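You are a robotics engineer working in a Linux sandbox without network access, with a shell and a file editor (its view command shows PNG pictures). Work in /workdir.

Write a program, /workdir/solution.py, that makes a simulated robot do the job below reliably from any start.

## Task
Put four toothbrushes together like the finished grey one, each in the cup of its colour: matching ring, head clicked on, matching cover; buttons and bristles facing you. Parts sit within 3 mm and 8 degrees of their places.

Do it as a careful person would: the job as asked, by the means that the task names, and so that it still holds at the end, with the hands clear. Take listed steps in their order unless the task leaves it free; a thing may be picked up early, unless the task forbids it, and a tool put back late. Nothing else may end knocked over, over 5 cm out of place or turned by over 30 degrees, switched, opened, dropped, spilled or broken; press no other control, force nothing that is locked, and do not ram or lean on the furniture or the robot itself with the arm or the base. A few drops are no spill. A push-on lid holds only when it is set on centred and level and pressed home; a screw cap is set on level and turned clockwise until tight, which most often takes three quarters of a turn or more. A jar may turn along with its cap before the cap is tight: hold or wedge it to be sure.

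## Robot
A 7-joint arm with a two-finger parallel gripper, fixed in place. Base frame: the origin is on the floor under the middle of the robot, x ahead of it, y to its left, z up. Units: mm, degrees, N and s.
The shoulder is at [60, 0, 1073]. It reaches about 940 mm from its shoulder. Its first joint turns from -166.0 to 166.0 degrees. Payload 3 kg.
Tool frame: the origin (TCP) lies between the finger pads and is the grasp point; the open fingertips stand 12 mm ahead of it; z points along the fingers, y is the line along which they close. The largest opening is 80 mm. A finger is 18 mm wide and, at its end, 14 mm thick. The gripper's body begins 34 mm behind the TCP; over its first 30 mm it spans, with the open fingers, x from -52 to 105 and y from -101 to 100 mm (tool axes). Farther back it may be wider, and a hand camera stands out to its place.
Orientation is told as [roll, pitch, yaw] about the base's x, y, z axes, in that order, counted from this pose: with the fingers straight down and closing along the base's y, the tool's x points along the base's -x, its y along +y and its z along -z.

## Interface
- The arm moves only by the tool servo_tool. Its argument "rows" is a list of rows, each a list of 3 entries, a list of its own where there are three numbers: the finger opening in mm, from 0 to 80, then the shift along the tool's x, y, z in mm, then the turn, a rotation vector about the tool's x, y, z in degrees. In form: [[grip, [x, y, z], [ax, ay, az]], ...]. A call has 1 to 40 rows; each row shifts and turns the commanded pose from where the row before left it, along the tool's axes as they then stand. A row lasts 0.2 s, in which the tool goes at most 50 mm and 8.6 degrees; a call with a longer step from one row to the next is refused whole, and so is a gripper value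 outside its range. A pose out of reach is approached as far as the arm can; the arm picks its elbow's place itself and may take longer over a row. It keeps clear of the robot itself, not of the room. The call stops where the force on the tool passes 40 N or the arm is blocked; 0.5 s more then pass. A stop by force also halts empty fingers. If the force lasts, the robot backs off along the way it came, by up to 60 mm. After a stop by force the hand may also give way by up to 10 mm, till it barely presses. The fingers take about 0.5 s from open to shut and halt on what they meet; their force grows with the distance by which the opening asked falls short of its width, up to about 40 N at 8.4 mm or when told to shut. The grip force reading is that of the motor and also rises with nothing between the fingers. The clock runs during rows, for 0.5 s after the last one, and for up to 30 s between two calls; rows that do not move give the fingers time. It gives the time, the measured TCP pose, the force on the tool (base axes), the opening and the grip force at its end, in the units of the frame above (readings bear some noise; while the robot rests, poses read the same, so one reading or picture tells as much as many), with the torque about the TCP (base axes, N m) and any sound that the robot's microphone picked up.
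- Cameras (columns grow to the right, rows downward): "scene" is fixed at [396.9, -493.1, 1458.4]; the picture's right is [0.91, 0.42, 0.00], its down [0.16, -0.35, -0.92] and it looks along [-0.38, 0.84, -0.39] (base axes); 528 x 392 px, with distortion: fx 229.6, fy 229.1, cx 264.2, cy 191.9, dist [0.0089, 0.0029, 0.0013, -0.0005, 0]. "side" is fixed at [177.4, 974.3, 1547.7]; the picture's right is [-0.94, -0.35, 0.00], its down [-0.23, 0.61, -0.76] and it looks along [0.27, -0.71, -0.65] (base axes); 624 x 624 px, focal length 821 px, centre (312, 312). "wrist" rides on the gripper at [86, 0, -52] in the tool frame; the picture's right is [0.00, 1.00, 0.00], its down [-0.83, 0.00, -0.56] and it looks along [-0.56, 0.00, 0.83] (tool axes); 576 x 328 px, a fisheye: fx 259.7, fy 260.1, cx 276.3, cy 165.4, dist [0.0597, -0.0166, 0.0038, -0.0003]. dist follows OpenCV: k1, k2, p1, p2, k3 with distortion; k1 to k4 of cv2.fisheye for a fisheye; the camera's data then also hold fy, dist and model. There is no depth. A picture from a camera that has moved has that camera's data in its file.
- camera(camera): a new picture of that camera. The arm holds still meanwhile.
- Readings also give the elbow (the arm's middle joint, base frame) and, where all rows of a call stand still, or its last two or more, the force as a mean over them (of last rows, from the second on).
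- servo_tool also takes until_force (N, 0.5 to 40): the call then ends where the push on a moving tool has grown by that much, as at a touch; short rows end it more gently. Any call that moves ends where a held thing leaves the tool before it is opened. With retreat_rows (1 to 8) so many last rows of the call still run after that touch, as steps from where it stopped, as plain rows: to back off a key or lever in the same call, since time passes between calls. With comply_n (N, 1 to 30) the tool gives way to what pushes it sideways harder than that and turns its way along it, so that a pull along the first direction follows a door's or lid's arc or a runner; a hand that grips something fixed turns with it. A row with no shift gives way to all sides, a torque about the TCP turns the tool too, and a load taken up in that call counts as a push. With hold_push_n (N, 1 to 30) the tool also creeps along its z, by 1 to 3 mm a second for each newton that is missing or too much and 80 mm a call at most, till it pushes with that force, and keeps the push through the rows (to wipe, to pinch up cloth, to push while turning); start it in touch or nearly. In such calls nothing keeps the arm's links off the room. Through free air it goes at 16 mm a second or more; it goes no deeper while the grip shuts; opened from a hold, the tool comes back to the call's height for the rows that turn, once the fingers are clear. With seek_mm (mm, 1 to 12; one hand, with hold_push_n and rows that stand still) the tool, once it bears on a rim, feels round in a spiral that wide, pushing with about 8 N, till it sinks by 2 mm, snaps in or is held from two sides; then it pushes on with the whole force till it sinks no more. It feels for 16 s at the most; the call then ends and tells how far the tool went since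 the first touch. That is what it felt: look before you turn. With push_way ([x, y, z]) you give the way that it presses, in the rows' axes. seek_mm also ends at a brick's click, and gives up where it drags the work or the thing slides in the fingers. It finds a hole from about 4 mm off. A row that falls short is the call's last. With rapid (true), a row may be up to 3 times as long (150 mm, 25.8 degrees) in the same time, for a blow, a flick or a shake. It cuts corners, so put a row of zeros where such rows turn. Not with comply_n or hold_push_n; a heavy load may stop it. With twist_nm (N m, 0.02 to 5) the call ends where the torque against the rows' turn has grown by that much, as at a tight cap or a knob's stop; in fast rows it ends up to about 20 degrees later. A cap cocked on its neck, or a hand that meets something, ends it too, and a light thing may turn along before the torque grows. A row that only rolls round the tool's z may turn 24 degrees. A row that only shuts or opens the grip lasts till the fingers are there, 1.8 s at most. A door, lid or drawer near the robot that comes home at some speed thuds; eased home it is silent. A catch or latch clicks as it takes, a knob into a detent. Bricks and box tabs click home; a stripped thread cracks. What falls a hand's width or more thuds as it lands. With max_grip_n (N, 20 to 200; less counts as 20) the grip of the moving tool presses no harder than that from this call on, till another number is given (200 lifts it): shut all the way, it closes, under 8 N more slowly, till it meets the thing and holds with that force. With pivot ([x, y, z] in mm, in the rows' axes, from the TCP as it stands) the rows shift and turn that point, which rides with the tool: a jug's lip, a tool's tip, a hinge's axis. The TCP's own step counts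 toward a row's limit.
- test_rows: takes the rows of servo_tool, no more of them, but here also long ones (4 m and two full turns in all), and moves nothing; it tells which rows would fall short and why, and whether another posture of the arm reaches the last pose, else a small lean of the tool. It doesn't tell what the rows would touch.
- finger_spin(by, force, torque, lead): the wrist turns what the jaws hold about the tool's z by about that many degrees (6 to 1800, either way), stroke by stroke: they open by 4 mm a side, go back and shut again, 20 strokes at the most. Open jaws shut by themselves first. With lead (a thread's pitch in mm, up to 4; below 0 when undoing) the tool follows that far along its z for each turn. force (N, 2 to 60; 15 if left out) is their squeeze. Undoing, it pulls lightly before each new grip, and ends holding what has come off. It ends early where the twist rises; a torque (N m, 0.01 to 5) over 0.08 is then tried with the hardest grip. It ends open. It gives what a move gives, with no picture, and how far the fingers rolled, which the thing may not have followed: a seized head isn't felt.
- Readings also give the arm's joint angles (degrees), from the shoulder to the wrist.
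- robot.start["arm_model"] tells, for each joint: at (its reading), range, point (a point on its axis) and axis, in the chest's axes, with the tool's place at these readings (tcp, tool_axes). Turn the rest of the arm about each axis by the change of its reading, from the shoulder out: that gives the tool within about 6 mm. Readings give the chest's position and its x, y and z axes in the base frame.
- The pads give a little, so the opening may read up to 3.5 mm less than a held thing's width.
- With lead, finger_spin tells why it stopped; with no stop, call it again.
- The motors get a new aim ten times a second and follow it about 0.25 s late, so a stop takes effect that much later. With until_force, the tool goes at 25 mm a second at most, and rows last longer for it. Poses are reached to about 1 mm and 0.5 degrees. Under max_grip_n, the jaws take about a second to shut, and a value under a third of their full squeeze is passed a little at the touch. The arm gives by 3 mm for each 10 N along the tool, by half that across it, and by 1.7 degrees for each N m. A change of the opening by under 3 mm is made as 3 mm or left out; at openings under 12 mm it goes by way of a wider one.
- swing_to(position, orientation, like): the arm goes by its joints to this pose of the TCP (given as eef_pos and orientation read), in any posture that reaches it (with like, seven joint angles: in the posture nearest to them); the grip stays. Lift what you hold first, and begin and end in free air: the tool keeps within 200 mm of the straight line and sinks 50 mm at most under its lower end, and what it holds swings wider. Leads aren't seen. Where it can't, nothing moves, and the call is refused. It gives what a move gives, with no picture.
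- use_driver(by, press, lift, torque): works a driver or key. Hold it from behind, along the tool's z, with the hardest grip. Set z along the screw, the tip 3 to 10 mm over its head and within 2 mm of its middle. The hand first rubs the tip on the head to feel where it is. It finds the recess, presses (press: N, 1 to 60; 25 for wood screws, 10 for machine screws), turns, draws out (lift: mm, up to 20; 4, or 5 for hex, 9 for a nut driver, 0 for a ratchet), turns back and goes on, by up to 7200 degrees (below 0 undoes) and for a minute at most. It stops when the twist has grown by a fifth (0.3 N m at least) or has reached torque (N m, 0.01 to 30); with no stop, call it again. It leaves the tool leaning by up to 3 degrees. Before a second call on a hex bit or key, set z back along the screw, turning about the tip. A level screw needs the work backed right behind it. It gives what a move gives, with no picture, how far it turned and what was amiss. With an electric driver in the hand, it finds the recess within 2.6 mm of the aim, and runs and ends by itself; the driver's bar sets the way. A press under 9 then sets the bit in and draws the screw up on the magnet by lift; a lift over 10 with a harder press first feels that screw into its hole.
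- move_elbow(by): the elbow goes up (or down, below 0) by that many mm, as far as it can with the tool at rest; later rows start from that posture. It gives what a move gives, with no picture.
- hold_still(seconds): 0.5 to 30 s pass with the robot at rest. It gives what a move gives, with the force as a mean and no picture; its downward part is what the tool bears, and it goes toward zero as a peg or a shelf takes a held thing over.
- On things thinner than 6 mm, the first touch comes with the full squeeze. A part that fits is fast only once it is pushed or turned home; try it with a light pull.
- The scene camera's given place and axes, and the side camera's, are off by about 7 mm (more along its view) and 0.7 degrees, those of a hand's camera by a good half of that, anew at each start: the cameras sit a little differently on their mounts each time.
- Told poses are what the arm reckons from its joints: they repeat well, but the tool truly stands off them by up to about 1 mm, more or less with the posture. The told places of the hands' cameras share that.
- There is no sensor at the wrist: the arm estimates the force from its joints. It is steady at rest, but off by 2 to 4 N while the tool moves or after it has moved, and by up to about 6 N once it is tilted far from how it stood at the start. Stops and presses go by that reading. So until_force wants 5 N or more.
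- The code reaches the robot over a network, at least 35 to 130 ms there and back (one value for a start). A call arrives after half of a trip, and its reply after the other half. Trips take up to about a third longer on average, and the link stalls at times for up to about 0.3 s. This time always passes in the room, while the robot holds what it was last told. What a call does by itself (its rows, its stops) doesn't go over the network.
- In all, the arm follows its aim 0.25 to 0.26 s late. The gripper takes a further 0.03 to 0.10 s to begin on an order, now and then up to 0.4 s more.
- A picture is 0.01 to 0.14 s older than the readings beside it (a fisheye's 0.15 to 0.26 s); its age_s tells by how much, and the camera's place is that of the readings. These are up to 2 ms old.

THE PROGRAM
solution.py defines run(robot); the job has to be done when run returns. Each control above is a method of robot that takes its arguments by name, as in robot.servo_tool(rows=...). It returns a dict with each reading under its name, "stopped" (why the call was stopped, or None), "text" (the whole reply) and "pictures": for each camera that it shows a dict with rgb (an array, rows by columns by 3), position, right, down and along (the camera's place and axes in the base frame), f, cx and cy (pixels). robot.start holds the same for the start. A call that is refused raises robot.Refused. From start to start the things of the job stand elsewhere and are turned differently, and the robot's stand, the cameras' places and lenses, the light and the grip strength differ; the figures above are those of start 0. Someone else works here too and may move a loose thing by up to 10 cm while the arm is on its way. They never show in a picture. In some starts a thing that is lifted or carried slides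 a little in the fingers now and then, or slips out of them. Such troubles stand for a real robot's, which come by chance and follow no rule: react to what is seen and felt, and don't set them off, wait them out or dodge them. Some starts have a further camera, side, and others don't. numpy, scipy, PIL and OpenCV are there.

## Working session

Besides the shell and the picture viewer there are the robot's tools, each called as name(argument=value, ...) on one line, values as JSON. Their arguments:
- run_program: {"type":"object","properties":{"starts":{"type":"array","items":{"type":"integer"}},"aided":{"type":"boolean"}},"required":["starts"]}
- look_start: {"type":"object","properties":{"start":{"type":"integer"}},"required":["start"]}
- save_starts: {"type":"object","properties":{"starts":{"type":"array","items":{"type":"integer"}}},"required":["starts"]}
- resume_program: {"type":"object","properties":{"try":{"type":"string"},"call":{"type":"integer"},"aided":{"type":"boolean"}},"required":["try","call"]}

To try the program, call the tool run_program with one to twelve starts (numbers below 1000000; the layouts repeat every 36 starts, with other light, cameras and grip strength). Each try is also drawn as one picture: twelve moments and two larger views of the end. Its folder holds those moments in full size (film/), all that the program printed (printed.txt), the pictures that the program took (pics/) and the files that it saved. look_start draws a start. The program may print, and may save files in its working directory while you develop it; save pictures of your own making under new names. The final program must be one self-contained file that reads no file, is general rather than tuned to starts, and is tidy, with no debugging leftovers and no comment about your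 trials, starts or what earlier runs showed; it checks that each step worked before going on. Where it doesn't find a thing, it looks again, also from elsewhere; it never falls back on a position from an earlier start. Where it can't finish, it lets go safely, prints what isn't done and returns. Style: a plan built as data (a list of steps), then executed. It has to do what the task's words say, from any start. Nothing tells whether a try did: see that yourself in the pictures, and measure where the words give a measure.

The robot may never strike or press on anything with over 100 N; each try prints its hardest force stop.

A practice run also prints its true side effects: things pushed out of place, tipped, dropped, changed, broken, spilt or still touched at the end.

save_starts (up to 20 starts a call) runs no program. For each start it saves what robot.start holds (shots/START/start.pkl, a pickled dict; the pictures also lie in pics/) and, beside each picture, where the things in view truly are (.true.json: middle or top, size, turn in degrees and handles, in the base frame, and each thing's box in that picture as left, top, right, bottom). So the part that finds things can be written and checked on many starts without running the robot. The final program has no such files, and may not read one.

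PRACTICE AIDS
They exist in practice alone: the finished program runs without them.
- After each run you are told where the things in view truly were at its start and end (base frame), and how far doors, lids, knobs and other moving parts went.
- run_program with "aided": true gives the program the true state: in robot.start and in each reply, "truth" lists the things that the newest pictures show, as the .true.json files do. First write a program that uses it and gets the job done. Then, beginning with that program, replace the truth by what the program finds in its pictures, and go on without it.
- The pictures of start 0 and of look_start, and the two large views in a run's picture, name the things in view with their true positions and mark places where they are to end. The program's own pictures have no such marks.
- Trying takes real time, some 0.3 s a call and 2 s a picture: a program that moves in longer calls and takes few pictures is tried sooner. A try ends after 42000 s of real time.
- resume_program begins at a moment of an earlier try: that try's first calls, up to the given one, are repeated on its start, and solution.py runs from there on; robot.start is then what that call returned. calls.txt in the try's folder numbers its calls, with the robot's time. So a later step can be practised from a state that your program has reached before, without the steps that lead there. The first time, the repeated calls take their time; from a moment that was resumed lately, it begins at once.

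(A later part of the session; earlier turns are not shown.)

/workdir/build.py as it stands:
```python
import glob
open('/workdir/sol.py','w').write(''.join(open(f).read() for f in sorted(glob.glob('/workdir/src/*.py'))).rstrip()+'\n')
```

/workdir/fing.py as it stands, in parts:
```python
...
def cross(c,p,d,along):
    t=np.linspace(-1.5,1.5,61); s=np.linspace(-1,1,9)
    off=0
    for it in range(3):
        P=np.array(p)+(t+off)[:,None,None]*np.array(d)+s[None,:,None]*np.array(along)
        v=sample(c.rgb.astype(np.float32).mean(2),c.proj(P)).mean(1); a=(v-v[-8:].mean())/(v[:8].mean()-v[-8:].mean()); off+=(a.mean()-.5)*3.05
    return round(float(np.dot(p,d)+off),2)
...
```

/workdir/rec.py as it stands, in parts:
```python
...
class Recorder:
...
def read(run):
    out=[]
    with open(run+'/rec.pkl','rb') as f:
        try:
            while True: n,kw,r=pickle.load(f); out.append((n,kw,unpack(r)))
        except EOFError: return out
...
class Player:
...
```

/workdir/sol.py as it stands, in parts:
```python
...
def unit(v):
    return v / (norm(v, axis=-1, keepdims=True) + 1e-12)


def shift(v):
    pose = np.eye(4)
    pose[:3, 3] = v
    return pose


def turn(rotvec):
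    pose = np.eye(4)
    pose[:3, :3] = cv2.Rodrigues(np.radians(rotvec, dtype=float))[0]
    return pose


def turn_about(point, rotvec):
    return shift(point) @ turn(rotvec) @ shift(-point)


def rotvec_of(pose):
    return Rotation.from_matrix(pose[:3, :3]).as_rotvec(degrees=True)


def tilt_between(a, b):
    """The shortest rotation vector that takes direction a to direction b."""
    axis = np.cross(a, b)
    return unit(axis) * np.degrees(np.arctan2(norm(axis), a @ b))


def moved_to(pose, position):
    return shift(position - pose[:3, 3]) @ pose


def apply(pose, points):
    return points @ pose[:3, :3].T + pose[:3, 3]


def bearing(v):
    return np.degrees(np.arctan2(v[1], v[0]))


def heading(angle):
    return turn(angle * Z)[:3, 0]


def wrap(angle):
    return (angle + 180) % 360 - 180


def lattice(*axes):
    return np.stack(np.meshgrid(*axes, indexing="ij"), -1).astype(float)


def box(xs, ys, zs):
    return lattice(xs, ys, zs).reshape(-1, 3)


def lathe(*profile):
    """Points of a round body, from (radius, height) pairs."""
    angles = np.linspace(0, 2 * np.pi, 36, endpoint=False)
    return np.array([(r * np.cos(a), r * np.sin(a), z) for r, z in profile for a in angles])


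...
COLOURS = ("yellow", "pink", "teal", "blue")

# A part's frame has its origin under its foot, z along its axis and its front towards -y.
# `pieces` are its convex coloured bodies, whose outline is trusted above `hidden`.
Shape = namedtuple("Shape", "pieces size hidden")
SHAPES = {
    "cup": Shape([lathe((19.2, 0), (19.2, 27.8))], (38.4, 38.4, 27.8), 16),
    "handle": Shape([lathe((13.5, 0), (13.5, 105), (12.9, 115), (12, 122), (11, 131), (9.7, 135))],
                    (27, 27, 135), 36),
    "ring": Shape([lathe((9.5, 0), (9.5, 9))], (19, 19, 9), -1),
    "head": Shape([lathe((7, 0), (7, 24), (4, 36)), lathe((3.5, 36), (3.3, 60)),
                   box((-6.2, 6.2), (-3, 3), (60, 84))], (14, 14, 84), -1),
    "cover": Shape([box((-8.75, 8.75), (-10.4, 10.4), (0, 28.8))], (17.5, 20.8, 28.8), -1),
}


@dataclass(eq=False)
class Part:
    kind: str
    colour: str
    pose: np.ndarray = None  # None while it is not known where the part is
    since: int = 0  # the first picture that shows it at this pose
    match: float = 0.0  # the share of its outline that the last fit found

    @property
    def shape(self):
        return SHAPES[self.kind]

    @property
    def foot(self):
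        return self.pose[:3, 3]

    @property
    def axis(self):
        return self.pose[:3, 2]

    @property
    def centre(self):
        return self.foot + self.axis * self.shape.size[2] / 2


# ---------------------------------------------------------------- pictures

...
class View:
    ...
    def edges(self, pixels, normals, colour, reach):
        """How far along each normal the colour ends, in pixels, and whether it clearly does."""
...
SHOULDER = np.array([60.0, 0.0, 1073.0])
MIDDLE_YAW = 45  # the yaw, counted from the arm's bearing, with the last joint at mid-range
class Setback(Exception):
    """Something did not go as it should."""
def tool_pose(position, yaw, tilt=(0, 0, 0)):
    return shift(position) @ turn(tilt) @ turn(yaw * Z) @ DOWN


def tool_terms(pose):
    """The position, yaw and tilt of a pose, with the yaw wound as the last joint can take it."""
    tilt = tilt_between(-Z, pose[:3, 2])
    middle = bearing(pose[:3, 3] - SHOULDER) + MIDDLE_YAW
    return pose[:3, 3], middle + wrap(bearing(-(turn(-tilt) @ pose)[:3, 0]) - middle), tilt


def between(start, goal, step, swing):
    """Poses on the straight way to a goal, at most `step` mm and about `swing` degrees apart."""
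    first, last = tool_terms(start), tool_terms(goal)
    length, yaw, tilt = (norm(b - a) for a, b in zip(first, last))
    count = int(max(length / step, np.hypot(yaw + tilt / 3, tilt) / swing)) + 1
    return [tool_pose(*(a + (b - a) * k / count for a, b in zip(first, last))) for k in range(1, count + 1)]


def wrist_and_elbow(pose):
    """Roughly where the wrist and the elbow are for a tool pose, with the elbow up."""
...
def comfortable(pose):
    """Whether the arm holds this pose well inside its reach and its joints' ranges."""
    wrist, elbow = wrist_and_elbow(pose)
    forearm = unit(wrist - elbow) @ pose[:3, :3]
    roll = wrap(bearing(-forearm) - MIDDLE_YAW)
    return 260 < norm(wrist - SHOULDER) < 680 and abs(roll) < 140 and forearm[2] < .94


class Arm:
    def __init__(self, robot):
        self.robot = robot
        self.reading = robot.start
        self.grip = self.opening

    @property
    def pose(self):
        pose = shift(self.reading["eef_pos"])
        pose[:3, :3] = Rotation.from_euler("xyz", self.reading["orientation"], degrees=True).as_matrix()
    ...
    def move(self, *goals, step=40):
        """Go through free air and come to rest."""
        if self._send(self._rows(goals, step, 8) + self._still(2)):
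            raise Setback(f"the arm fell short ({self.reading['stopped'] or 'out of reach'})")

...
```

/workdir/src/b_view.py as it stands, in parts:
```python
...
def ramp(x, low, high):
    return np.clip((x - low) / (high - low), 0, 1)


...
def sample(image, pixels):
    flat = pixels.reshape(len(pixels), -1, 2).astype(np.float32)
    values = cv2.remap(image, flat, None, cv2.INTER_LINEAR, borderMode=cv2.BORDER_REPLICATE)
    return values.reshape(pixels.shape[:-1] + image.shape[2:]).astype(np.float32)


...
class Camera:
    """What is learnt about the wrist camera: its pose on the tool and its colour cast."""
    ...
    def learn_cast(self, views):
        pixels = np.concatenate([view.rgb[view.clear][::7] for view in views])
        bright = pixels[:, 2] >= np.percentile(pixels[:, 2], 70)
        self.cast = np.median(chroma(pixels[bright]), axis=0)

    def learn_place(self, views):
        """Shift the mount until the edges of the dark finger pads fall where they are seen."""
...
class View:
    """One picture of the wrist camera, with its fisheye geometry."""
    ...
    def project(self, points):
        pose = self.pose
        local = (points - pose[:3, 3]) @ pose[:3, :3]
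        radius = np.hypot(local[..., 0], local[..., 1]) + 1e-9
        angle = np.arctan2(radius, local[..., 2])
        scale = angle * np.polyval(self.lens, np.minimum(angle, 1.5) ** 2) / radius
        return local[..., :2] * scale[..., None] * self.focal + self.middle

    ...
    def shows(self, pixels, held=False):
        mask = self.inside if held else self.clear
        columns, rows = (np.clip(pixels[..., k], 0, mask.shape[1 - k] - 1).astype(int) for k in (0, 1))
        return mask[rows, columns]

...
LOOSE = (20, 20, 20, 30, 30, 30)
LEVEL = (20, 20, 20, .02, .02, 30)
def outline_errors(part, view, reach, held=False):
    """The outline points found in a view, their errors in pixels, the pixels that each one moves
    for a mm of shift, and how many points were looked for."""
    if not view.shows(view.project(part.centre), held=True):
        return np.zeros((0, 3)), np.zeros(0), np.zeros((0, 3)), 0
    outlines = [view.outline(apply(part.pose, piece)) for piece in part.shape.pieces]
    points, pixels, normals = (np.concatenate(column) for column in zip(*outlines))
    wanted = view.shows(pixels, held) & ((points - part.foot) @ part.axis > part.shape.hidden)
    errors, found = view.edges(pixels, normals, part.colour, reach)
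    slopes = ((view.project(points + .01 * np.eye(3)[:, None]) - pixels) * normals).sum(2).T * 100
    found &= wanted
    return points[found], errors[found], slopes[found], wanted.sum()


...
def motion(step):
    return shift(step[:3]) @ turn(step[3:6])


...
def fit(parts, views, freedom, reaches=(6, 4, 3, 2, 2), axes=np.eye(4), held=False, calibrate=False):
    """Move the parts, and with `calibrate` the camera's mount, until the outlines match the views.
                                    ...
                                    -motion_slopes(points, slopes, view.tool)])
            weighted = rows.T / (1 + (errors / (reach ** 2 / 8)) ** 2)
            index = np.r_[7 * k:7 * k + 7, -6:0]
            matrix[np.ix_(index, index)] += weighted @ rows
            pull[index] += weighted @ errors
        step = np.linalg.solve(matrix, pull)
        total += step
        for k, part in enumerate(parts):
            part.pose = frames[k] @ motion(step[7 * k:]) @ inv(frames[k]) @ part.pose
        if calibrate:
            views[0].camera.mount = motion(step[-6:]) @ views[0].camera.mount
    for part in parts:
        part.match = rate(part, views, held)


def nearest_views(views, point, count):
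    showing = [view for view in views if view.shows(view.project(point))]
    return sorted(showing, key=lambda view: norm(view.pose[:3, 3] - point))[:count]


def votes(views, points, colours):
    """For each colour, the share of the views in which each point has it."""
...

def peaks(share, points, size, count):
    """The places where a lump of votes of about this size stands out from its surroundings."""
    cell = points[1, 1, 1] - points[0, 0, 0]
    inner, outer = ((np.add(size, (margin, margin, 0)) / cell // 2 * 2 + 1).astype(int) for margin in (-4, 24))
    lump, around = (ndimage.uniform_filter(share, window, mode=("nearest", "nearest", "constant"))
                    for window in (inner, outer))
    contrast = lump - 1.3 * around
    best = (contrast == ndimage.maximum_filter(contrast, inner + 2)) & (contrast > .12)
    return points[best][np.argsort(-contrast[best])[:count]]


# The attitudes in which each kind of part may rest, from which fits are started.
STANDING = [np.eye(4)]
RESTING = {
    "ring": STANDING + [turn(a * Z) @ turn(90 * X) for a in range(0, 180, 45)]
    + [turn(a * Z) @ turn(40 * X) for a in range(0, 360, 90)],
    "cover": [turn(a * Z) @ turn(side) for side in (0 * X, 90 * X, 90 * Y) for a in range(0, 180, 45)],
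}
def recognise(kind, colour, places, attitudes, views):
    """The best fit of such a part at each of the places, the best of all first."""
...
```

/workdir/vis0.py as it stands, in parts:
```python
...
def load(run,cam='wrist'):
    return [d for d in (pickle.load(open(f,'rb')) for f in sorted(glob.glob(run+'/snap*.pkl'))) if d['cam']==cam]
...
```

View /workdir/v/s.png

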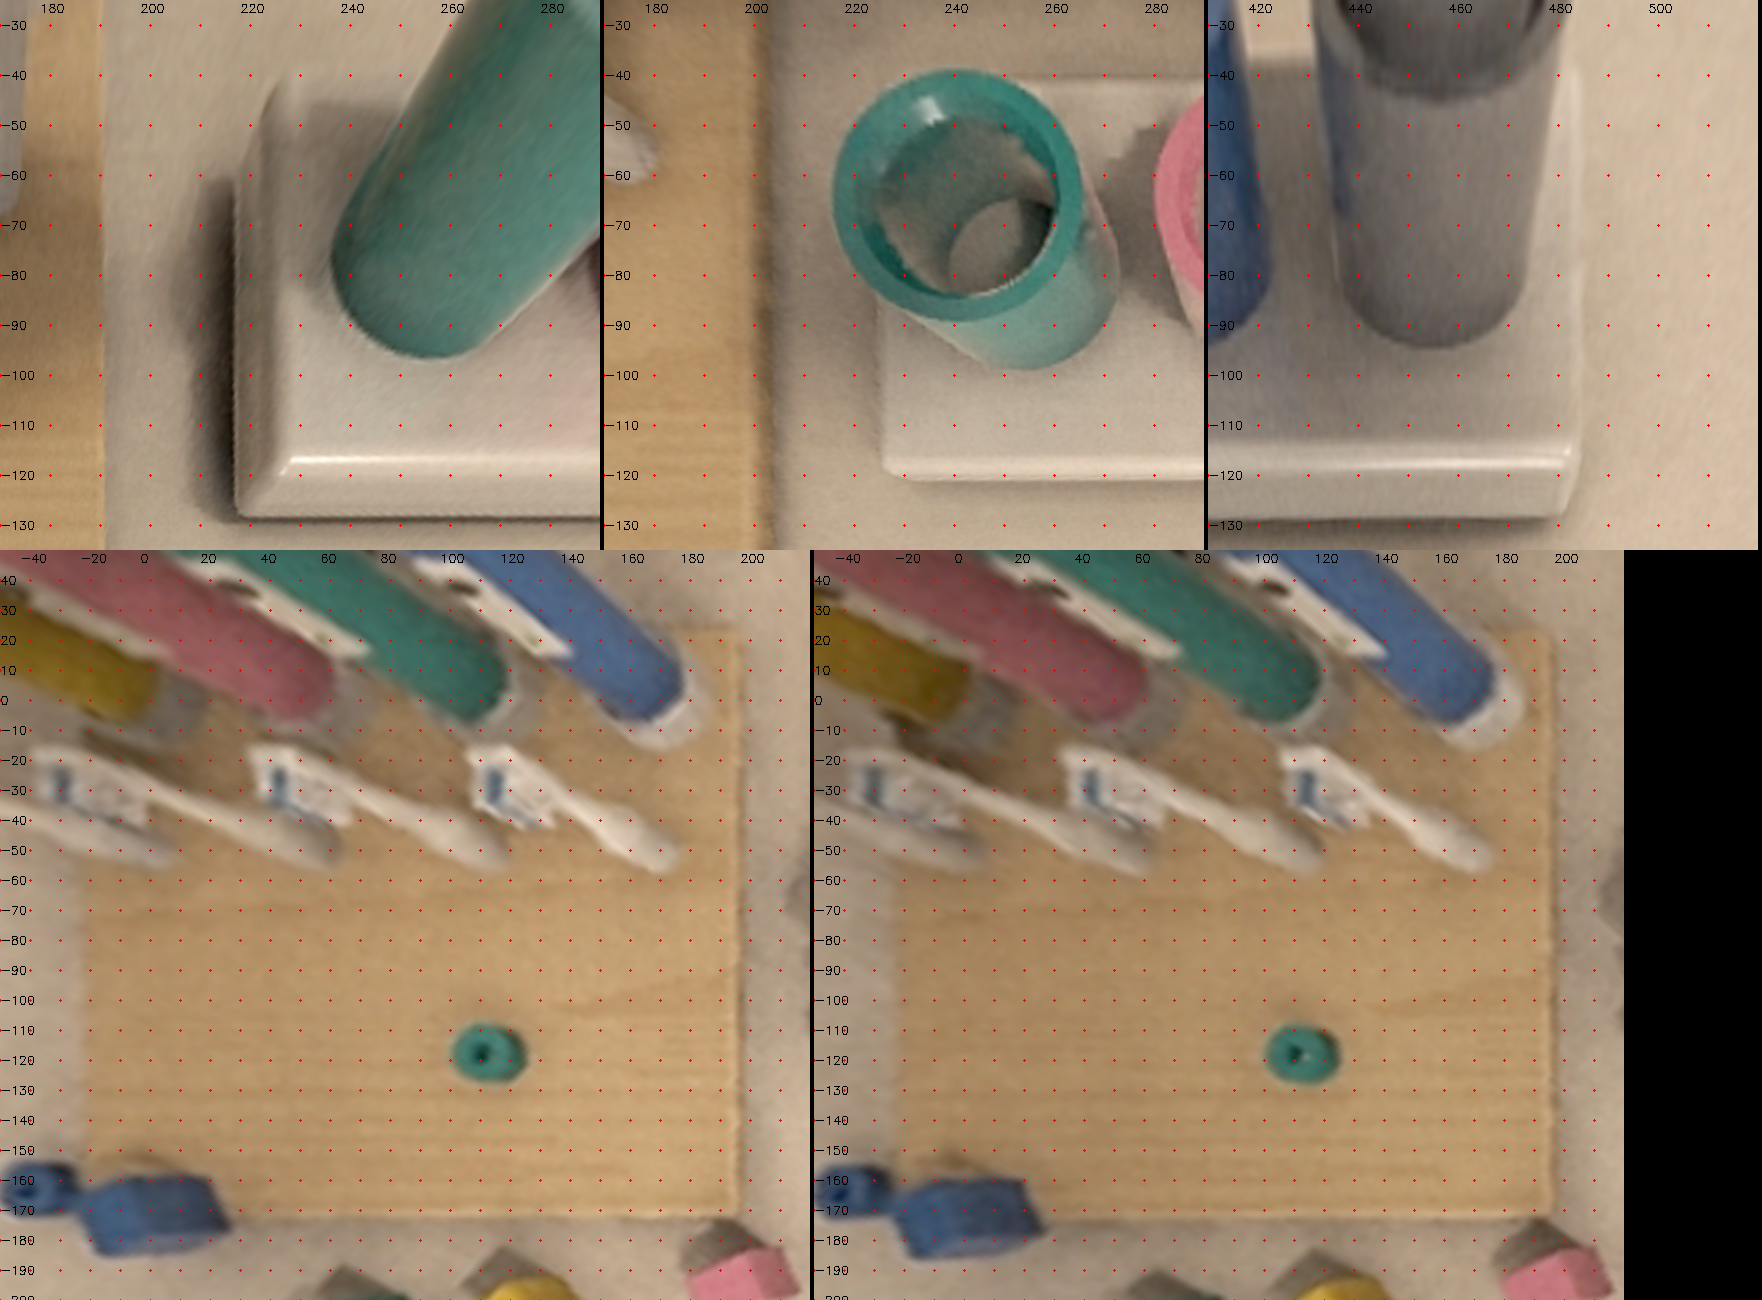

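```bash
cd /workdir && python - <<'E'
s=open('src/a_base.py').read()
old=s[s.index("# A part's frame has its origin"):]
new='''# A part's frame has its origin under its foot, z along its axis and its front towards -y.
#   pieces: its convex bodies, whose outline is trusted above the height `hidden`
#   extras: further bodies that only take up room
#   badge:  points of the mark on its front, and the mark's tint
#   seat:   where its foot belongs on the part below it, and `entry`: how far it slides on
Shape = namedtuple("Shape", "size pieces hidden extras badge seat entry", defaults=(-1, [], None, None, 0))
SHAPES = {
    "cup": Shape((38, 38, 26), [lathe((17.5, 0), (19.2, 26))], hidden=16),
    "handle": Shape((27, 27, 135), [lathe((13.5, 0), (13.5, 105), (12.9, 115), (12, 122), (11, 131), (9.7, 135))],
                    hidden=36, extras=[lathe((4, 135), (4, 166))],
                    badge=(box((-4, -2, 0, 2, 4), (-13.5,), range(57, 86, 4)), "white"),
                    seat=(0, 0, 0), entry=27),
    "ring": Shape((19, 19, 9), [lathe((9.5, 0), (9.5, 9))], seat=(0, 0, 135), entry=31),
    "head": Shape((14, 14, 84), [lathe((7, 0), (7, 24), (4, 36)), lathe((3.5, 36), (3.3, 60))],
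                  extras=[box((-6.3, 6.3), (-12, 3), (60, 84))],
                  badge=(box((-.7, .7), (-11.5,), range(64, 82, 2)), "blue"),
                  seat=(0, 0, 9), entry=22),
    "cover": Shape((17.5, 20.8, 28.8), [box((-8.75, 8.75), (-10.4, 10.4), (0, 28.8))],
                   seat=(0, -4.5, 57.6), entry=27),
}
KINDS = tuple(SHAPES)  # from the bottom up


@dataclass(eq=False)
class Part:
    kind: str
    colour: str
    pose: np.ndarray
    match: float = 0.0  # the share of its outline that the last fit found

    def __str__(self):
        return f"{self.colour} {self.kind}"

    @property
    def shape(self):
        return SHAPES[self.kind]

    @property
    def foot(self):
        return self.pose[:3, 3]

    @property
    def axis(self):
        return self.pose[:3, 2]

    @property
    def centre(self):
        return self.foot + self.axis * self.shape.size[2] / 2

    @property
    def upright(self):
        return self.axis[2] > .995

    @property
    def bodies(self):
        return [apply(self.pose, body) for body in self.shape.pieces + self.shape.extras]

    def turned(self, rotvec):
        """Its pose after a turn about its centre."""
        return turn_about(self.centre, rotvec) @ self.pose

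    def seat_on(self, below):
        return below.pose @ shift(self.shape.seat)


'''
open('src/a_base.py','w').write(s.replace(old,new))

s=open('src/b_view.py').read()
s=s.replace("wanted = view.shows(pixels, held) & ((points - part.foot) @ part.axis > part.shape.hidden)","wanted = view.shows(pixels, held) & (held | ((points - part.foot) @ part.axis > part.shape.hidden))")
s=s.replace('''            part.pose = frames[k] @ motion(step[7 * k:]) @ inv(frames[k]) @ part.pose
''','''            change = frames[k] @ motion(step[7 * k:]) @ inv(frames[k])
            part.pose = change @ part.pose
            if part.kind != "cover":  # a round outline tells nothing of the spin
                part.pose = part.turned(-(rotvec_of(change) @ part.axis) * part.axis)
''')
s+='''def settle(part, views):
    """Fit a resting part; one that is nearly on a face is taken to be on it."""
    if part.kind in RESTING:
        fit([part], views, LOOSE, (8, 6, 4, 3, 2, 2))
        faces = np.hstack([part.pose[:3, :3], -part.pose[:3, :3]]).T
        if part.kind == "ring":
            faces = np.array([part.axis, -part.axis, unit(Z - part.axis * part.axis[2])])
        lean = tilt_between(faces[faces[:, 2].argmax()], Z)
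        if norm(lean) < (20 if part.kind == "ring" else 8):
            part.pose = part.turned(lean)
        if part.axis[2] < 0 if part.kind == "ring" else end_brightness(part, 1, views) < end_brightness(part, 0, views):
            part.pose = part.turned(180 * part.pose[:3, 0])
    fit([part], views, LEVEL)


def end_brightness(cover, end, views):
    """How bright a cover's foot (0) or top (1) is against the rest of it; the open end is dark."""
    patch = apply(cover.pose, box((-3, 0, 3), (-4, 0, 4), (end * 28.8,)))
    whole = apply(cover.pose, box((-7, 0, 7), (-9, 0, 9), (4, 11, 18, 25)))
    ratios = [np.mean(sample(view.rgb, view.project(patch))) / np.mean(sample(view.rgb, view.project(whole)))
              for view in nearest_views(views, cover.centre, 10)
              if unit(view.pose[:3, 3] - cover.centre) @ cover.axis * (2 * end - 1) > .4]
    return np.median(ratios) if ratios else .6


def face(part, views):
    """Spin a handle or a head to where its badge is seen; tells how plainly it is seen."""
    points, tint = part.shape.badge
    spins = np.arange(-180, 180, 2)
    poses = np.array([part.pose @ turn(spin * Z) for spin in spins])
    points = np.array([apply(pose, points) for pose in poses])
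    seen, weight = np.zeros(len(spins)), np.full(len(spins), .05)
    for view in views:
        towards = view.pose[:3, 3] - points.mean((0, 1))
        square = -poses[:, :3, 1] @ unit(towards - part.axis * (towards @ part.axis))
        pixels = view.project(points)
        facing = ramp(square, .5, .7) * view.shows(pixels).all(1) * norm(np.cross(unit(towards), part.axis)) ** 2
        seen += facing * view.camera.tint(sample(view.rgb, pixels), tint).mean(1)
        weight += facing
    share = seen / weight
    near = wrap(spins - spins[share.argmax()])
    spin = spins[share.argmax()] + np.average(near, weights=np.maximum(share - .5 * share.max(), 1e-9) * (abs(near) < 40))
    part.pose = part.pose @ turn(spin * Z)
    return share.max()


'''
open('src/b_view.py','w').write(s)
E
cat > src/d_room.py <<'E'
# ---------------------------------------------------------------- room for the hand

def shell(spacing, *ranges):
    """Points over the faces of a box."""
    points = box(*(np.linspace(low, high, int((high - low) / spacing) + 2) for low, high in ranges))
    return points[((points == points[0]) | (points == points[-1])).any(1)]


HAND = np.vstack([shell(7, (-19, 19), (-101, 101), (-100, -33)),  # the gripper's body
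                  shell(7, (-52, -19), (-17, 17), (-100, -43)),  # its plug
                  shell(7, (19, 72), (-16, 16), (-100, -69)),  # the camera's stalk
                  shell(7, (72, 102), (-15, 15), (-100, -46)),  # the camera
                  lathe((30, -98), (40, -98), *((50, z) for z in range(-98, -260, -12)))])
FOREARM = shell(12, (-250, 50), (-58, 132), (-55, -20))
GAP = 6  # between an open finger and the part


def fingers(width):
    """The room that the fingers take between holding that width and standing open around it."""
    inner, outer = width / 2, width / 2 + GAP
    finger = np.vstack([shell(4, (-9, 9), (inner, outer + 14), (-10, 13)),
                        shell(6, (-11, 11), (inner, outer + 19), (-33, -10))])
    return np.vstack([finger, finger * (1, -1, 1)])


def hand_and_forearm(tool):
    wrist, elbow = wrist_and_elbow(tool)
    ahead = unit(wrist - elbow)
    left = unit(np.cross(ahead, tool[:3, 2]))
    return np.vstack([apply(tool, HAND), wrist + FOREARM @ np.array([ahead, left, np.cross(ahead, left)])])


class Terrain:
    """The heights of all that stands on the worktop, mm by mm, widened by a few margins."""

    MARGINS = np.array([1, 2, 3, 5, 8, 12, 18])

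    def __init__(self, corner, heights, bodies):
        self.corner = corner
        heights = heights.copy()
        for body in bodies:
            outline = cv2.convexHull(np.rint(body - corner)[:, 1::-1].astype(np.int32))
            np.maximum(heights, cv2.fillConvexPoly(np.zeros_like(heights), outline, body[:, 2].max()), out=heights)
        layers = [heights]
        for radius in np.diff(self.MARGINS, prepend=0):
            disc = cv2.getStructuringElement(cv2.MORPH_ELLIPSE, (2 * radius + 1,) * 2)
            layers.append(cv2.dilate(layers[-1], disc))
        self.layers = np.stack(layers[1:], -1)

    def gaps(self, points):
        """How far the lowest of the points is over the terrain, at each margin."""
        cells = np.clip(np.rint(points - self.corner)[:, :2], 0, len(self.layers) - 1).astype(int)
        return (points[:, 2:] - self.layers[cells[:, 0], cells[:, 1]]).min(0)

    def clearance(self, tool, finger_points):
        """The margin that the hand keeps at a pose, and so on the way straight down to it.
        The fingertips may come down to what is under them."""
        kept = (self.gaps(apply(tool, finger_points)) > -2.5) & (self.gaps(hand_and_forearm(tool)) > self.MARGINS)
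        return self.MARGINS[kept].max(initial=0)

    def safe_height(self, tool, load):
        """The lowest height at which the tool, with the points `load`, keeps the widest margin."""
        points = np.vstack([apply(tool, load), hand_and_forearm(tool)])
        return tool[2, 3] - self.gaps(points)[-1] + self.MARGINS[-1]

    def route(self, start, goal, load):
        """The corners of the shortest arch over everything between two poses."""
        way = [start] + between(start, goal, 10, 4)
        heights = np.array([max(self.safe_height(pose, load), pose[2, 3]) for pose in way])
        corners = [0]
        while corners[-1] < len(way) - 1:
            rises = heights[corners[-1] + 1:] - heights[corners[-1]]
            corners.append(corners[-1] + 1 + np.argmax((rises - 1) / np.arange(1, len(rises) + 1)))
        return [shift((heights[k] - way[k][2, 3]) * Z) @ way[k] for k in corners] + [goal]


# ---------------------------------------------------------------- choosing grasps

# Where a part can be pinched: the TCP's pose in the part's frame before the hand leans about its
# closing axis, the width there, and a cost.
Pinch = namedtuple("Pinch", "pose width cost")
PINCHES = {
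    "handle": [Pinch(tool_pose(132 * Z, spin), 23, 0) for spin in range(0, 360, 15)],
    "ring": [Pinch(tool_pose(4.5 * Z, spin), 19, 0) for spin in range(0, 360, 10)],
    "head": [Pinch(tool_pose(75 * Z, spin), 12.5, 0) for spin in (90, 270)],
    "cover": [Pinch(tool_pose(22 * Z, spin), 20.8 if spin % 180 == 0 else 17.5, 0) for spin in range(0, 360, 90)]
    + [Pinch(shift(14.4 * Z) @ turn(side * X), 28.8, 6) for side in (90, -90)],
}
Move = namedtuple("Move", "cost hold width goal")  # `hold` is the tool's pose in the part's frame
NO_MOVE = Move(np.inf, None, None, None)


def awkwardness(tool, finger_points, terrain):
    """The cost of bringing the tool to a pose: it grows with tilt, wrist roll and lack of room."""
    if tool[2, 2] > -.35 or not comfortable(tool):
        return np.inf
    position, yaw, tilt = tool_terms(tool)
    roll = yaw - bearing(position - SHOULDER) - MIDDLE_YAW / 2
    room = terrain.clearance(tool, finger_points)
    return 40 / room + (norm(tilt) / 15) ** 2 + (roll / 100) ** 2 if room else np.inf


def picks(part, terrain):
    """The ways to take hold of a part where it is, the best first."""
    lowest = min(body[:, 2].min() for body in part.bodies)
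    found = []
    for pinch in PINCHES[part.kind]:
        finger_points = fingers(pinch.width)
        for lean, raised in itertools.product(range(-180, 180, 10), (0, 3)):
            tool = part.pose @ pinch.pose @ turn(lean * Y)
            tool = shift(Z * (raised + max(0, lowest + .5 - apply(tool, finger_points)[:, 2].min()))) @ tool
            cost = pinch.cost + raised + awkwardness(tool, finger_points, terrain)
            if cost < np.inf:
                found.append(Move(cost, inv(part.pose) @ tool, pinch.width, None))
    return sorted(found, key=lambda move: move.cost)


def best_move(part, goals, pick_terrain, place_terrain):
    """The best grasp that serves both where the part is and at one of the goal poses."""
    best = NO_MOVE
    for pick in picks(part, pick_terrain):
        if pick.cost + 40 / Terrain.MARGINS[-1] >= best.cost:
            break
        finger_points = fingers(pick.width)
        for goal in goals:
            cost = pick.cost + awkwardness(goal @ pick.hold, finger_points, place_terrain)
            if cost < best.cost:
                best = pick._replace(cost=cost, goal=goal)
    return best


def seats(part, below):
    """All the poses in which a part sits right on the one below it."""
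    spins = {"ring": range(0, 360, 15), "cover": (0, 180)}.get(part.kind, (0,))
    poses = [part.seat_on(below) @ turn(spin * Z) for spin in spins]
    if part.kind == "ring" and not part.upright:
        poses += [replace(part, pose=pose).turned(180 * X) for pose in poses]
    return poses


E
cat > src/e_scene.py <<'E'
# ---------------------------------------------------------------- the scene

FOUND = .45  # the share of its outline by which a part counts as seen
BOARD_THICKNESS = 8
CUP_PITCH = 50
BRUSH_HEIGHT = 232


def row_frame(parts):
    """A frame in the middle of a row of parts, with y square to it and away from the robot."""
    feet = np.array([part.foot for part in parts])
    middle = np.append(feet[:, :2].mean(0), np.median(feet[:, 2]))
    across = np.cross(Z, np.linalg.svd(feet - middle)[2][0])
    return shift(middle) @ turn((bearing(across * np.sign(across @ (middle - SHOULDER))) - 90) * Z)


def agreement(views, points):
    """How well the fine detail of the views agrees at each point of a lattice: high on a surface."""
    total, energy, count = np.zeros((3,) + points.shape[:-1], np.float32)
    for view in views:
        level = np.log(view.rgb.mean(2, dtype=np.float32) + 10)
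        detail = np.tanh((cv2.GaussianBlur(level, (0, 0), 1.2) - cv2.GaussianBlur(level, (0, 0), 3)) / .04)
        pixels = view.project(points)
        shown = view.shows(pixels)
        seen = shown * sample(detail, pixels)
        total += seen
        energy += seen ** 2
        count += shown
    shared, whole = (ndimage.uniform_filter(a, (7, 7, 1))
                     for a in (total ** 2 - energy, (energy + .05 * count) * (count - 1)))
    return shared / (whole + 4)


class Scene:
    """What the pictures have shown: the parts, and all that the hand has to keep clear of."""

    SPAN = 500  # the height map reaches this far from the middle of the work

    def __init__(self, arm):
        self.arm = arm
        self.camera = Camera(arm.robot.start["pictures"]["wrist"], arm.pose)
        self.stacks = {}  # for each colour: the cup, then what is fitted on it
        self.loose = []
        self.frame = None  # in the middle of the work, on the board's top, y away from the robot
        self.half_width = self.corner = self.heights = self.board = None
        self.fixtures = []

    # -- looking

    def look(self):
        picture = self.arm.robot.camera(camera="wrist")["pictures"]["wrist"]
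        return View(picture, self.arm.opening, self.camera)

    def look_from(self, position, yaw):
        """A picture from high up, from as near to the position as the arm easily gets."""
        self.arm.move(within_reach(tool_pose(position, yaw)))
        return self.look()

    def survey(self):
        """Pictures of the whole work area from the front, from above and from behind."""
        rows = ((-230, 0, (-1, -.33, .33, 1)), (-80, 35, (1, .33, -.33, -1)),
                (40, 85, (-1.2, -.4, .4, 1)), (130, 160, (.5, -.4)))
        views = []
        for depth, angle, stations in rows:
            for station in stations:
                yaw = bearing(self.frame[:3, 1]) + (angle if angle > 90 else angle * np.sign(station))
                lens = apply(self.frame, np.array([station * self.half_width, depth, 290]))
                views.append(self.look_from(lens + 87 * heading(yaw), yaw))
        return views

    def find_work(self):
        """Look around for four colours side by side, then make out the handles and cups there."""
        position, yaw, _ = tool_terms(self.arm.pose)
        lookout = np.append(position[:2], max(position[2], SHOULDER[2] + 120))
        self.arm.move(tool_pose(lookout, yaw))
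        views = []
        for turns in ((-45, 45), (0, -90), (90, 150)):
            glances = [self.look_from(lookout, bearing(lookout - SHOULDER) + angle) for angle in turns]
            self.camera.learn_cast(glances)
            mixed = np.min([[cv2.GaussianBlur(self.camera.tint(view.rgb, colour) * view.clear, (0, 0), 14)
                             for view in glances] for colour in COLOURS], axis=0)
            k, row, column = np.unravel_index(mixed.argmax(), mixed.shape)
            ray = glances[k].ray(np.array([column, row]))
            spot = glances[k].pose[:3, 3] + ray * 330 / max(-ray[2], .4)
            over, outward = np.append(spot[:2], lookout[2]), bearing(spot - SHOULDER)
            views += glances + [self.look_from(over - 150 * heading(outward + angle), outward + angle / 2)
                                for angle in (55, 0, -55)]
            self.camera.learn_cast(views[-3:])
            self.camera.learn_place(views)
            points = spot + lattice(*[np.arange(-450, 451, 6)] * 2, np.arange(-200, 201, 8))
            found = self.find_rows(views, points)
            if found:
                return found
        raise Setback("no handles and cups are to be seen")

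    @staticmethod
    def find_rows(views, points):
        """The four handles, and four cups that stand close together at about their level."""
        shares = dict(zip(COLOURS, votes(views, points, COLOURS) ** 2))

        def candidates(kind, colour):
            places = peaks(shares[colour], points, SHAPES[kind].size, 8)
            return [part for part in recognise(kind, colour, places, STANDING, views) if part.match > .3]

        handles = [part for colour in COLOURS for part in candidates("handle", colour)[:1]]
        if len(handles) < 4 or np.ptp([handle.foot[2] for handle in handles]) > 25:
            return None
        cups = [[cup for cup in candidates("cup", colour) if abs(cup.foot[2] - handles[0].foot[2]) < 35]
                for colour in COLOURS]
        rows = [row for row in itertools.product(*cups)
                if norm(np.ptp([cup.foot for cup in row], axis=0)) < 4.4 * CUP_PITCH]
        return rows and (handles, list(max(rows, key=lambda row: sum(cup.match for cup in row))))

    # -- the first survey

    def explore(self):
        handles, cups = self.find_work()
        self.set_frame(handles, cups)
        views = self.survey()
        self.camera.learn_cast(views)
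        self.camera.learn_place(views)
        fit(handles, views, LEVEL, (9, 7, 5, 3, 2, 2), calibrate=True)
        fit(cups, views, LEVEL, (9, 7, 5, 3, 2))
        self.set_frame(handles, cups)
        self.stacks = {cup.colour: [cup] for cup in cups}
        self.loose = list(handles)
        self.find_board(views)
        self.find_missing(views)
        fit([part for part in self.loose if part.kind != "head"], views, LEVEL, (3, 2, 2), calibrate=True)
        fit(cups + self.loose, views, LEVEL, (3, 2, 2))
        self.set_frame(handles, cups)
        for part in self.loose:
            if part.shape.badge:
                self.square_up(part, views)
                self.fixtures.append(apply(part.pose, lathe((18 if part.kind == "handle" else 3, 15))))
        self.find_rack(cups, views)
        self.find_clutter(views)

    def set_frame(self, handles, cups):
        row = row_frame(handles)
        feet = apply(inv(row), np.array([part.foot for part in handles + cups]))
        self.frame = row @ shift((feet.min(0) + feet.max(0)) * (.5, .5, 0))
        self.half_width = np.ptp(feet[:, 0]) / 2

    def area(self, cell, heights, rim=150):
        width = self.half_width + rim
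        return apply(self.frame, lattice(np.arange(-width, width, cell), np.arange(-250, 250, cell), heights))

    def square_up(self, part, views):
        """Find which way a standing part faces; nearly square to the row counts as square."""
        face(part, views)
        if part.upright and norm(rotvec_of(inv(self.frame) @ part.pose)) < (6 if part.kind == "handle" else 25):
            part.pose = moved_to(self.frame, part.foot)

    def find_board(self, views):
        points = self.area(2, (0,))[:, :, 0]
        labels, _ = ndimage.label(ndimage.binary_opening(votes(views, points, ["wood"])[0] > .4, iterations=3))
        wood = points[labels == np.bincount(labels[labels > 0]).argmax()]
        corners = cv2.boxPoints(cv2.minAreaRect(wood[:, :2].astype(np.float32)))
        self.board = np.column_stack([corners, np.full(4, self.frame[2, 3])])
        self.fixtures.append(self.board)

    def on_board(self, point):
        """How far a point is inside the board's edge."""
        return cv2.pointPolygonTest(self.board[:, :2].astype(np.float32), point[:2].tolist(), True)

    def find_rack(self, cups, views):
        """Line the cups up, and add the rack and the finished brush, which fills its darkest free place."""
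        rack = row_frame(cups)
        along = np.array([apply(inv(rack), cup.foot)[0] for cup in cups])
        places = np.rint((along - along[0]) / CUP_PITCH) * CUP_PITCH
        places -= places.mean()
        for cup, place in zip(cups, places):
            cup.pose = rack @ shift(place * X)

        def brightness(place):
            axis = apply(rack, box((place,), (0,), range(20, 135, 5)))
            return np.median([sample(view.rgb, view.project(axis)) for view in nearest_views(views, axis[10], 8)])

        spare = [place + side * CUP_PITCH for place in places for side in (-1, 1)]
        model = min((place for place in spare if abs(places - place).min() > 1), key=brightness)
        ends = min(model, *places) - 30, max(model, *places) + 30
        self.fixtures += [apply(rack, box(ends, (-40, 40), (0,))),
                          apply(rack, lathe((19.5, 28)) + model * X),
                          apply(rack, lathe((15, BRUSH_HEIGHT)) + (model, -3, 0))]
        nearest_first = sorted(zip(abs(places - model), COLOURS))
        self.stacks = {colour: self.stacks[colour] for _, colour in nearest_first}

    def find_clutter(self, views):
        """Whatever else stands up from the worktop goes into the height map."""
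        self.corner = self.frame[:3, 3] - self.SPAN
        self.heights = np.full((2 * self.SPAN,) * 2, self.frame[2, 3] - BOARD_THICKNESS, np.float32)
        known = self.terrain()
        points = self.area(2.5, np.arange(-14, 240, 6), rim=170)
        share = agreement(views, points)
        surface = (share > .4) & (share == ndimage.maximum_filter(share, (3, 3, 9)))
        for point in points[surface & (points[..., 2] > self.frame[2, 3] + 12)]:
            if known.gaps(point[None])[-1] > 12:
                x, y = np.clip(point - self.corner, 8, 2 * self.SPAN - 8).astype(int)[:2]
                patch = self.heights[x - 8:x + 8, y - 8:y + 8]
                np.maximum(patch, point[2] + 6, out=patch)

    # -- keeping track of the parts

    @property
    def parts(self):
        return self.loose + [part for stack in self.stacks.values() for part in stack]

    def terrain(self, parts=None, without=()):
        parts = self.parts if parts is None else parts
        bodies = [body for part in parts if part not in without for body in part.bodies]
        return Terrain(self.corner, self.heights, self.fixtures + bodies)

    def is_taken(self, place):
        """Whether a known part is at a place."""
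        return any(norm(place - part.foot - part.axis * np.clip((place - part.foot) @ part.axis, 0, part.shape.size[2]))
                   < part.shape.size[0] / 2 + 2 for part in self.parts)

    def find_missing(self, views):
        """Search the views for each part whose place is not known."""
        points = self.area(3, np.arange(-12, 45, 3))
        shares = dict(zip(COLOURS + ("white",), votes(views, points, COLOURS + ("white",))))
        wanted = [(kind, colour) for kind in ("cover", "ring") for colour in COLOURS] + [("head", "white")] * 4
        for part in self.parts:
            if (part.kind, part.colour) in wanted:
                wanted.remove((part.kind, part.colour))
        for kind, colour in wanted:
            if kind == "head":
                places = [np.append(place[:2], self.frame[2, 3] + 42)
                          for place in peaks(shares[colour], points, (14, 14, 24), 200) if self.on_board(place) > 12]
            else:
                places = peaks(shares[colour], points, SHAPES[kind].size, 12)
            places = [place for place in places if not self.is_taken(place)][:4]
            found = [part for part in recognise(kind, colour, places, RESTING.get(kind, STANDING), views)
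                     if part.match > FOUND * (.6 if kind == "head" else 1) and not self.is_taken(part.centre)]
            for part in found[:1]:
                settle(part, nearest_views(views, part.centre, 10))
                self.loose.append(part)


E
python - <<'E'
s=open('/workdir/src/c_arm.py').read()
s=s.replace('''class Arm:
''','''def within_reach(pose):
    """The pose, drawn in towards the robot and turned back as far as the arm needs."""
    position, yaw, tilt = tool_terms(pose)
    middle = bearing(position - SHOULDER) + MIDDLE_YAW
    pose = tool_pose(position, np.clip(yaw, middle - 138, middle + 138), tilt)
    while norm(wrist_and_elbow(pose)[0] - SHOULDER) > 675:
        pose = shift(5 * unit((SHOULDER - position) * (1, 1, 0))) @ pose
    return pose


class Arm:
''')
open('/workdir/src/c_arm.py','w').write(s)
E
cat > solution.py <<'E'
import sys; sys.path.insert(0,'/workdir')
import sol,rec
def run(robot):
    sys.stdout=open('log.txt','w',buffering=1)
    robot=rec.Recorder(robot)
    sc=sol.Scene(sol.Arm(robot)); sc.set_frame(*sc.find_work()); print(sc.frame.round(2),sc.half_width)
    if abs(sc.half_width-202)<15 and abs(sc.frame[2,3]-868)<12: sc.survey()
E
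python build.py && python - <<'E'
import sys; sys.path.insert(0,'/workdir')
import sol,rec
for s in (13,19,23):
    sc=sol.Scene(sol.Arm(rec.Player(f'/workdir/runs/010_start{s}')))
    # order of looks changed: only check that the code runs
    try: sc.set_frame(*sc.find_work()); print(sc.frame[:3,3],sol.bearing(sc.frame[:3,0]),sc.half_width)
    except rec.End as e: print(e)
E
```

```text
[545.09092839 385.82791599 864.10813002] -44.068941413160296 212.85539103291973
[651.29510714 445.42404685 866.76442543] -45.43743275439857 181.91199695791684Traceback (most recent call last):
  File "<stdin>", line 6, in <module>
  File "/workdir/sol.py", line 838, in find_work
    raise Setback("no handles and cups are to be seen")
sol.Setback: no handles and cups are to be seen
```

```bash
cd /workdir && wc -l src/* && cat > dv.py <<'E'
"""dev helpers on recordings"""
import build,sys,time,pickle,glob,rec
from sol import *
import sol
np.set_printoptions(suppress=True,linewidth=200,precision=2,legacy='1.25')
L=pickle.load(open('/workdir/layouts.pkl','rb'))
def cmp(p,s,truth=None):
    c=p.foot+p.axis*(165.5/2 if p.kind=='handle' else p.shape.size[2]/2)
    if p.kind=='head': c=c-p.pose[:3,1]*2.5
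    T=[t for t in (truth or L[s%36]) if p.kind in t['name']]
    if not T: return c
    t=min(T,key=lambda t:norm(t['centre']-c)); return '%s tilt %.0f/%d yaw %.0f/%d'%((c-t['centre']).round(1),np.degrees(np.arccos(min(1,p.axis[2]))),t['tilt'],bearing(p.pose[:3,0]),t['yaw'])
def overlay(v,p,size=50,k=6,held=False,reach=2):
    c=v.project(p.centre); o=c-size/2
    im=cv2.warpAffine(v.rgb,np.array([[k,0,-o[0]*k],[0,k,-o[1]*k]],float),(int(size*k),int(size*k)),flags=cv2.INTER_CUBIC)
    for piece in p.shape.pieces:
        P,q,n=v.outline(apply(p.pose,piece)); e,ok=v.edges(q,n,p.colour,reach); w=held|((P-p.foot)@p.axis>p.shape.hidden)
        for a,b,f,ww in zip(q,q+e[:,None]*n,ok,w):
            cv2.circle(im,((a-o)*k).astype(int),1,(255,255,255) if ww else (0,0,0),-1)
            if f and ww: cv2.circle(im,((b-o)*k).astype(int),1,(255,0,0),-1)
    return im
def save(rows,f='/workdir/v/s.png'):
    from PIL import Image
    rows=[np.hstack(r) if isinstance(r,list) else r for r in rows]; w=max(r.shape[1] for r in rows)
    Image.fromarray(np.vstack([np.pad(r,((0,0),(0,w-r.shape[1]),(0,0))) for r in rows])).save(f)
def scene(run,stop=None):
    sc=Scene(Arm(rec.Player(run,stop))); sc.seen=[]; look=sc.look
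    def lk(): v=look(); v.n=sc.arm.robot.n; sc.seen.append(v); return v
    sc.look=lk; return sc
def hmap(t,k=1):
    H=t.layers[...,0]-t.layers.min(); im=cv2.applyColorMap(np.clip(16*H**.5,0,255).astype(np.uint8),cv2.COLORMAP_TURBO)[...,::-1]
    im=cv2.warpAffine(np.ascontiguousarray(im.transpose(1,0,2)[::-1]),cv2.getRotationMatrix2D((500,500),45,1),(1000,1000))[240:760,110:890]
    return cv2.resize(im,None,fx=k,fy=k)
E
cat > t6.py <<'E'
from dv import *
r0=sol.recognise
def r(kind,colour,places,att,views):
    o=r0(kind,colour,places,att,views)
    if kind=='cup' and len(views)==5: print(colour,np.round(places[:4]).tolist(),[(p.centre.round().tolist(),round(p.match,2)) for p in o[:4]])
    return o
sol.recognise=r
for s in (13,19,23):
    sc=scene(f'runs/010_start{s}')
    try: sc.find_work()
    except BaseException as e: print(e)
E
python t6.py
```

```text
  155 src/a_base.py
  337 src/b_view.py
  112 src/c_arm.py
  140 src/d_room.py
  240 src/e_scene.py
  984 total
yellow [[632.0, 245.0, 885.0], [422.0, 557.0, 901.0], [422.0, 569.0, 973.0], [470.0, 275.0, 869.0]] [([631.0, 242.0, 887.0], 0.51), ([452.0, 686.0, 849.0], 0.39), ([428.0, 562.0, 979.0], 0.35), ([461.0, 278.0, 855.0], 0.26)]
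pink [[596.0, 275.0, 893.0], [464.0, 527.0, 973.0], [404.0, 299.0, 869.0], [464.0, 521.0, 901.0]] [([595.0, 277.0, 886.0], 0.58), ([691.0, 685.0, 877.0], 0.44), ([469.0, 524.0, 975.0], 0.32), ([398.0, 303.0, 847.0], 0.28)]
teal [[782.0, 563.0, 861.0], [440.0, 335.0, 877.0], [500.0, 479.0, 901.0], [560.0, 311.0, 893.0]] [([562.0, 315.0, 883.0], 0.64), ([785.0, 565.0, 866.0], 0.62), ([868.0, 191.0, 903.0], 0.35), ([508.0, 497.0, 877.0], 0.3)]
blue [[830.0, 293.0, 1013.0], [620.0, 365.0, 869.0], [542.0, 443.0, 885.0], [662.0, 209.0, 893.0]] [([843.0, 298.0, 1006.0], 1.0), ([669.0, 208.0, 881.0], 0.56), ([1015.0, 117.0, 943.0], 0.44), ([876.0, 93.0, 1000.0], 0.4)]
yellow [[529.0, 581.0, 988.0], [739.0, 275.0, 900.0], [799.0, 347.0, 876.0], [535.0, 587.0, 892.0]] [([739.0, 277.0, 892.0], 0.74), ([787.0, 350.0, 873.0], 0.34), ([525.0, 575.0, 988.0], 0.17), ([529.0, 341.0, 821.0], 0.16)]
pink [[571.0, 545.0, 980.0], [703.0, 311.0, 900.0], [667.0, 209.0, 876.0], [571.0, 539.0, 892.0]] [([704.0, 312.0, 890.0], 0.68), ([772.0, 680.0, 915.0], 0.34), ([774.0, 683.0, 913.0], 0.28), ([565.0, 546.0, 981.0], 0.27)]
teal [[613.0, 503.0, 980.0], [889.0, 593.0, 876.0], [403.0, 425.0, 876.0], [1021.0, 251.0, 868.0]] [([670.0, 348.0, 888.0], 0.79), ([1024.0, 247.0, 872.0], 0.59), ([893.0, 597.0, 902.0], 0.55), ([893.0, 595.0, 874.0], 0.52)]
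blue [[649.0, 461.0, 980.0], [775.0, 389.0, 876.0], [655.0, 467.0, 892.0], [829.0, 497.0, 724.0]] [([953.0, 328.0, 1011.0], 1.0), ([827.0, 497.0, 721.0], 0.38), ([780.0, 394.0, 855.0], 0.31), ([651.0, 457.0, 982.0], 0.27)]
yellow [[354.0, 613.0, 988.0], [558.0, 313.0, 892.0], [282.0, 415.0, 876.0], [348.0, 625.0, 900.0]] [([560.0, 314.0, 888.0], 0.49), ([359.0, 615.0, 987.0], 0.37), ([579.0, 434.0, 829.0], 0.29), ([357.0, 610.0, 903.0], 0.27)]
pink [[522.0, 349.0, 892.0], [390.0, 583.0, 980.0], [390.0, 571.0, 908.0], [318.0, 373.0, 876.0]] [([524.0, 349.0, 888.0], 0.48), ([325.0, 373.0, 862.0], 0.35), ([287.0, 511.0, 861.0], 0.26), ([387.0, 586.0, 974.0], 0.22)]
teal [[708.0, 631.0, 868.0], [432.0, 535.0, 900.0], [432.0, 535.0, 980.0], [348.0, 331.0, 876.0]] [([490.0, 386.0, 884.0], 0.71), ([709.0, 635.0, 871.0], 0.53), ([877.0, 259.0, 863.0], 0.44), ([950.0, 283.0, 799.0], 0.38)]
blue [[762.0, 367.0, 1020.0], [468.0, 499.0, 892.0], [276.0, 547.0, 884.0], [468.0, 499.0, 988.0]] [([769.0, 370.0, 1010.0], 0.7), ([464.0, 504.0, 980.0], 0.4), ([278.0, 559.0, 868.0], 0.35), ([474.0, 514.0, 867.0], 0.24)]
no handles and cups are to be seen
```

```bash
cd /workdir && python - <<'E'
s=open('src/b_view.py').read()
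old=s[s.index("def peaks("):s.index("# The attitudes in which")]
new='''def peaks(share, points, radii, height):
    """The places where votes between two radii, over some height, stand out; the plainest first."""
    cell, layer = norm(points[1, 0, 0] - points[0, 0, 0]), norm(points[0, 0, 1] - points[0, 0, 0])
    distance = norm(lattice(*[np.arange(-12, 13)] * 2), axis=-1) * cell
    lump, around = ((low <= distance) & (distance <= high) for low, high in (radii, radii[1] + np.array([4, 13])))
    contrast = cv2.filter2D(share, -1, lump / lump.sum() - around / around.sum())
    contrast = ndimage.uniform_filter1d(contrast, int(height / layer) | 1, mode="constant")
    window = [int(18 / cell) | 1] * 2 + [int((height + 20) / layer) | 1]
    best = (contrast == ndimage.maximum_filter(contrast, window)) & (contrast > .12)
    return points[best][np.argsort(-contrast[best])]


'''
s=s.replace(old,new); open('src/b_view.py','w').write(s)
s=open('src/e_scene.py').read()
old=s[s.index("            points = spot + lattice(*[np.arange(-450"):s.index("    # -- the first survey")]
new='''            handles = find_handles(views, spot)
            cups = handles and find_cups(views, np.append(spot[:2], handles[0].foot[2]))
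            if cups:
                return handles, cups
        raise Setback("no handles and cups are to be seen")

'''
s=s.replace(old,new)
s=s.replace('''def agreement(views''','''def find_handles(views, spot):
    """One standing handle of each colour, all at one level."""
    points = spot + lattice(*[np.arange(-450, 451, 6)] * 2, np.arange(-200, 201, 8))
    handles = [part for colour, share in zip(COLOURS, votes(views, points, COLOURS) ** 2)
               for part in recognise("handle", colour, peaks(share, points, (0, 12), 135)[:6], STANDING, views)[:1]
               if part.match > .35]
    return handles if len(handles) == 4 and np.ptp([handle.foot[2] for handle in handles]) < 25 else None


def find_cups(views, spot):
    """One cup of each colour, known by its rim and by standing in a row with the others."""
    points = spot + lattice(*[np.arange(-400, 401, 3)] * 2, np.arange(18, 55, 4))
    rims = [peaks(share, points, (13, 19), 4)[:6] for share in votes(views, points, COLOURS) ** 2]
    for row in itertools.product(*rims):
        cups = [Part("cup", colour, shift(rim - 24 * Z)) for colour, rim in zip(COLOURS, row)]
        along, across, _ = apply(inv(row_frame(cups)), np.array(row)).T
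        pitches = np.diff(np.sort(along)) / CUP_PITCH
        if np.ptp(across) < 8 and pitches.sum() < 4.2 and abs(pitches - np.rint(pitches).clip(1)).max() < .15:
            return cups
    return None


def agreement(views''')
s=s.replace("peaks(shares[colour], points, (14, 14, 24), 200)","peaks(shares[colour], points, (0, 6), 24)").replace("peaks(shares[colour], points, SHAPES[kind].size, 12)","peaks(shares[colour], points, (0, 9), min(SHAPES[kind].size))")
open('src/e_scene.py','w').write(s)
E
cat > t6.py <<'E'
from dv import *
for s in (13,19,23):
    sc=scene(f'runs/010_start{s}'); t=time.time()
    h,c=sc.find_work(); sc.set_frame(h,c); print(time.time()-t,sc.half_width,[apply(inv(sc.frame),x.foot) for x in c])
E
python t6.py
```

```text
2.572625160217285 213.14984605236702 [array([162.24, -43.35,   2.  ]), array([111.34, -42.52,   6.  ]), array([ 62.59, -39.61,   2.  ]), array([213.15, -44.18,   6.  ])]
2.495474338531494 206.70733470067785 [array([157.9 , -32.05,   6.  ]), array([109.13, -34.54,   6.  ]), array([ 58.22, -34.92,   6.  ]), array([206.71, -33.8 ,  10.  ])]
2.1347579956054688 207.4241426062647 [array([154.37, -34.62,  -1.33]), array([105.56, -36.21,   2.67]), array([ 54.65, -35.65,   2.67]), array([207.42, -33.08,  -1.33])]
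```

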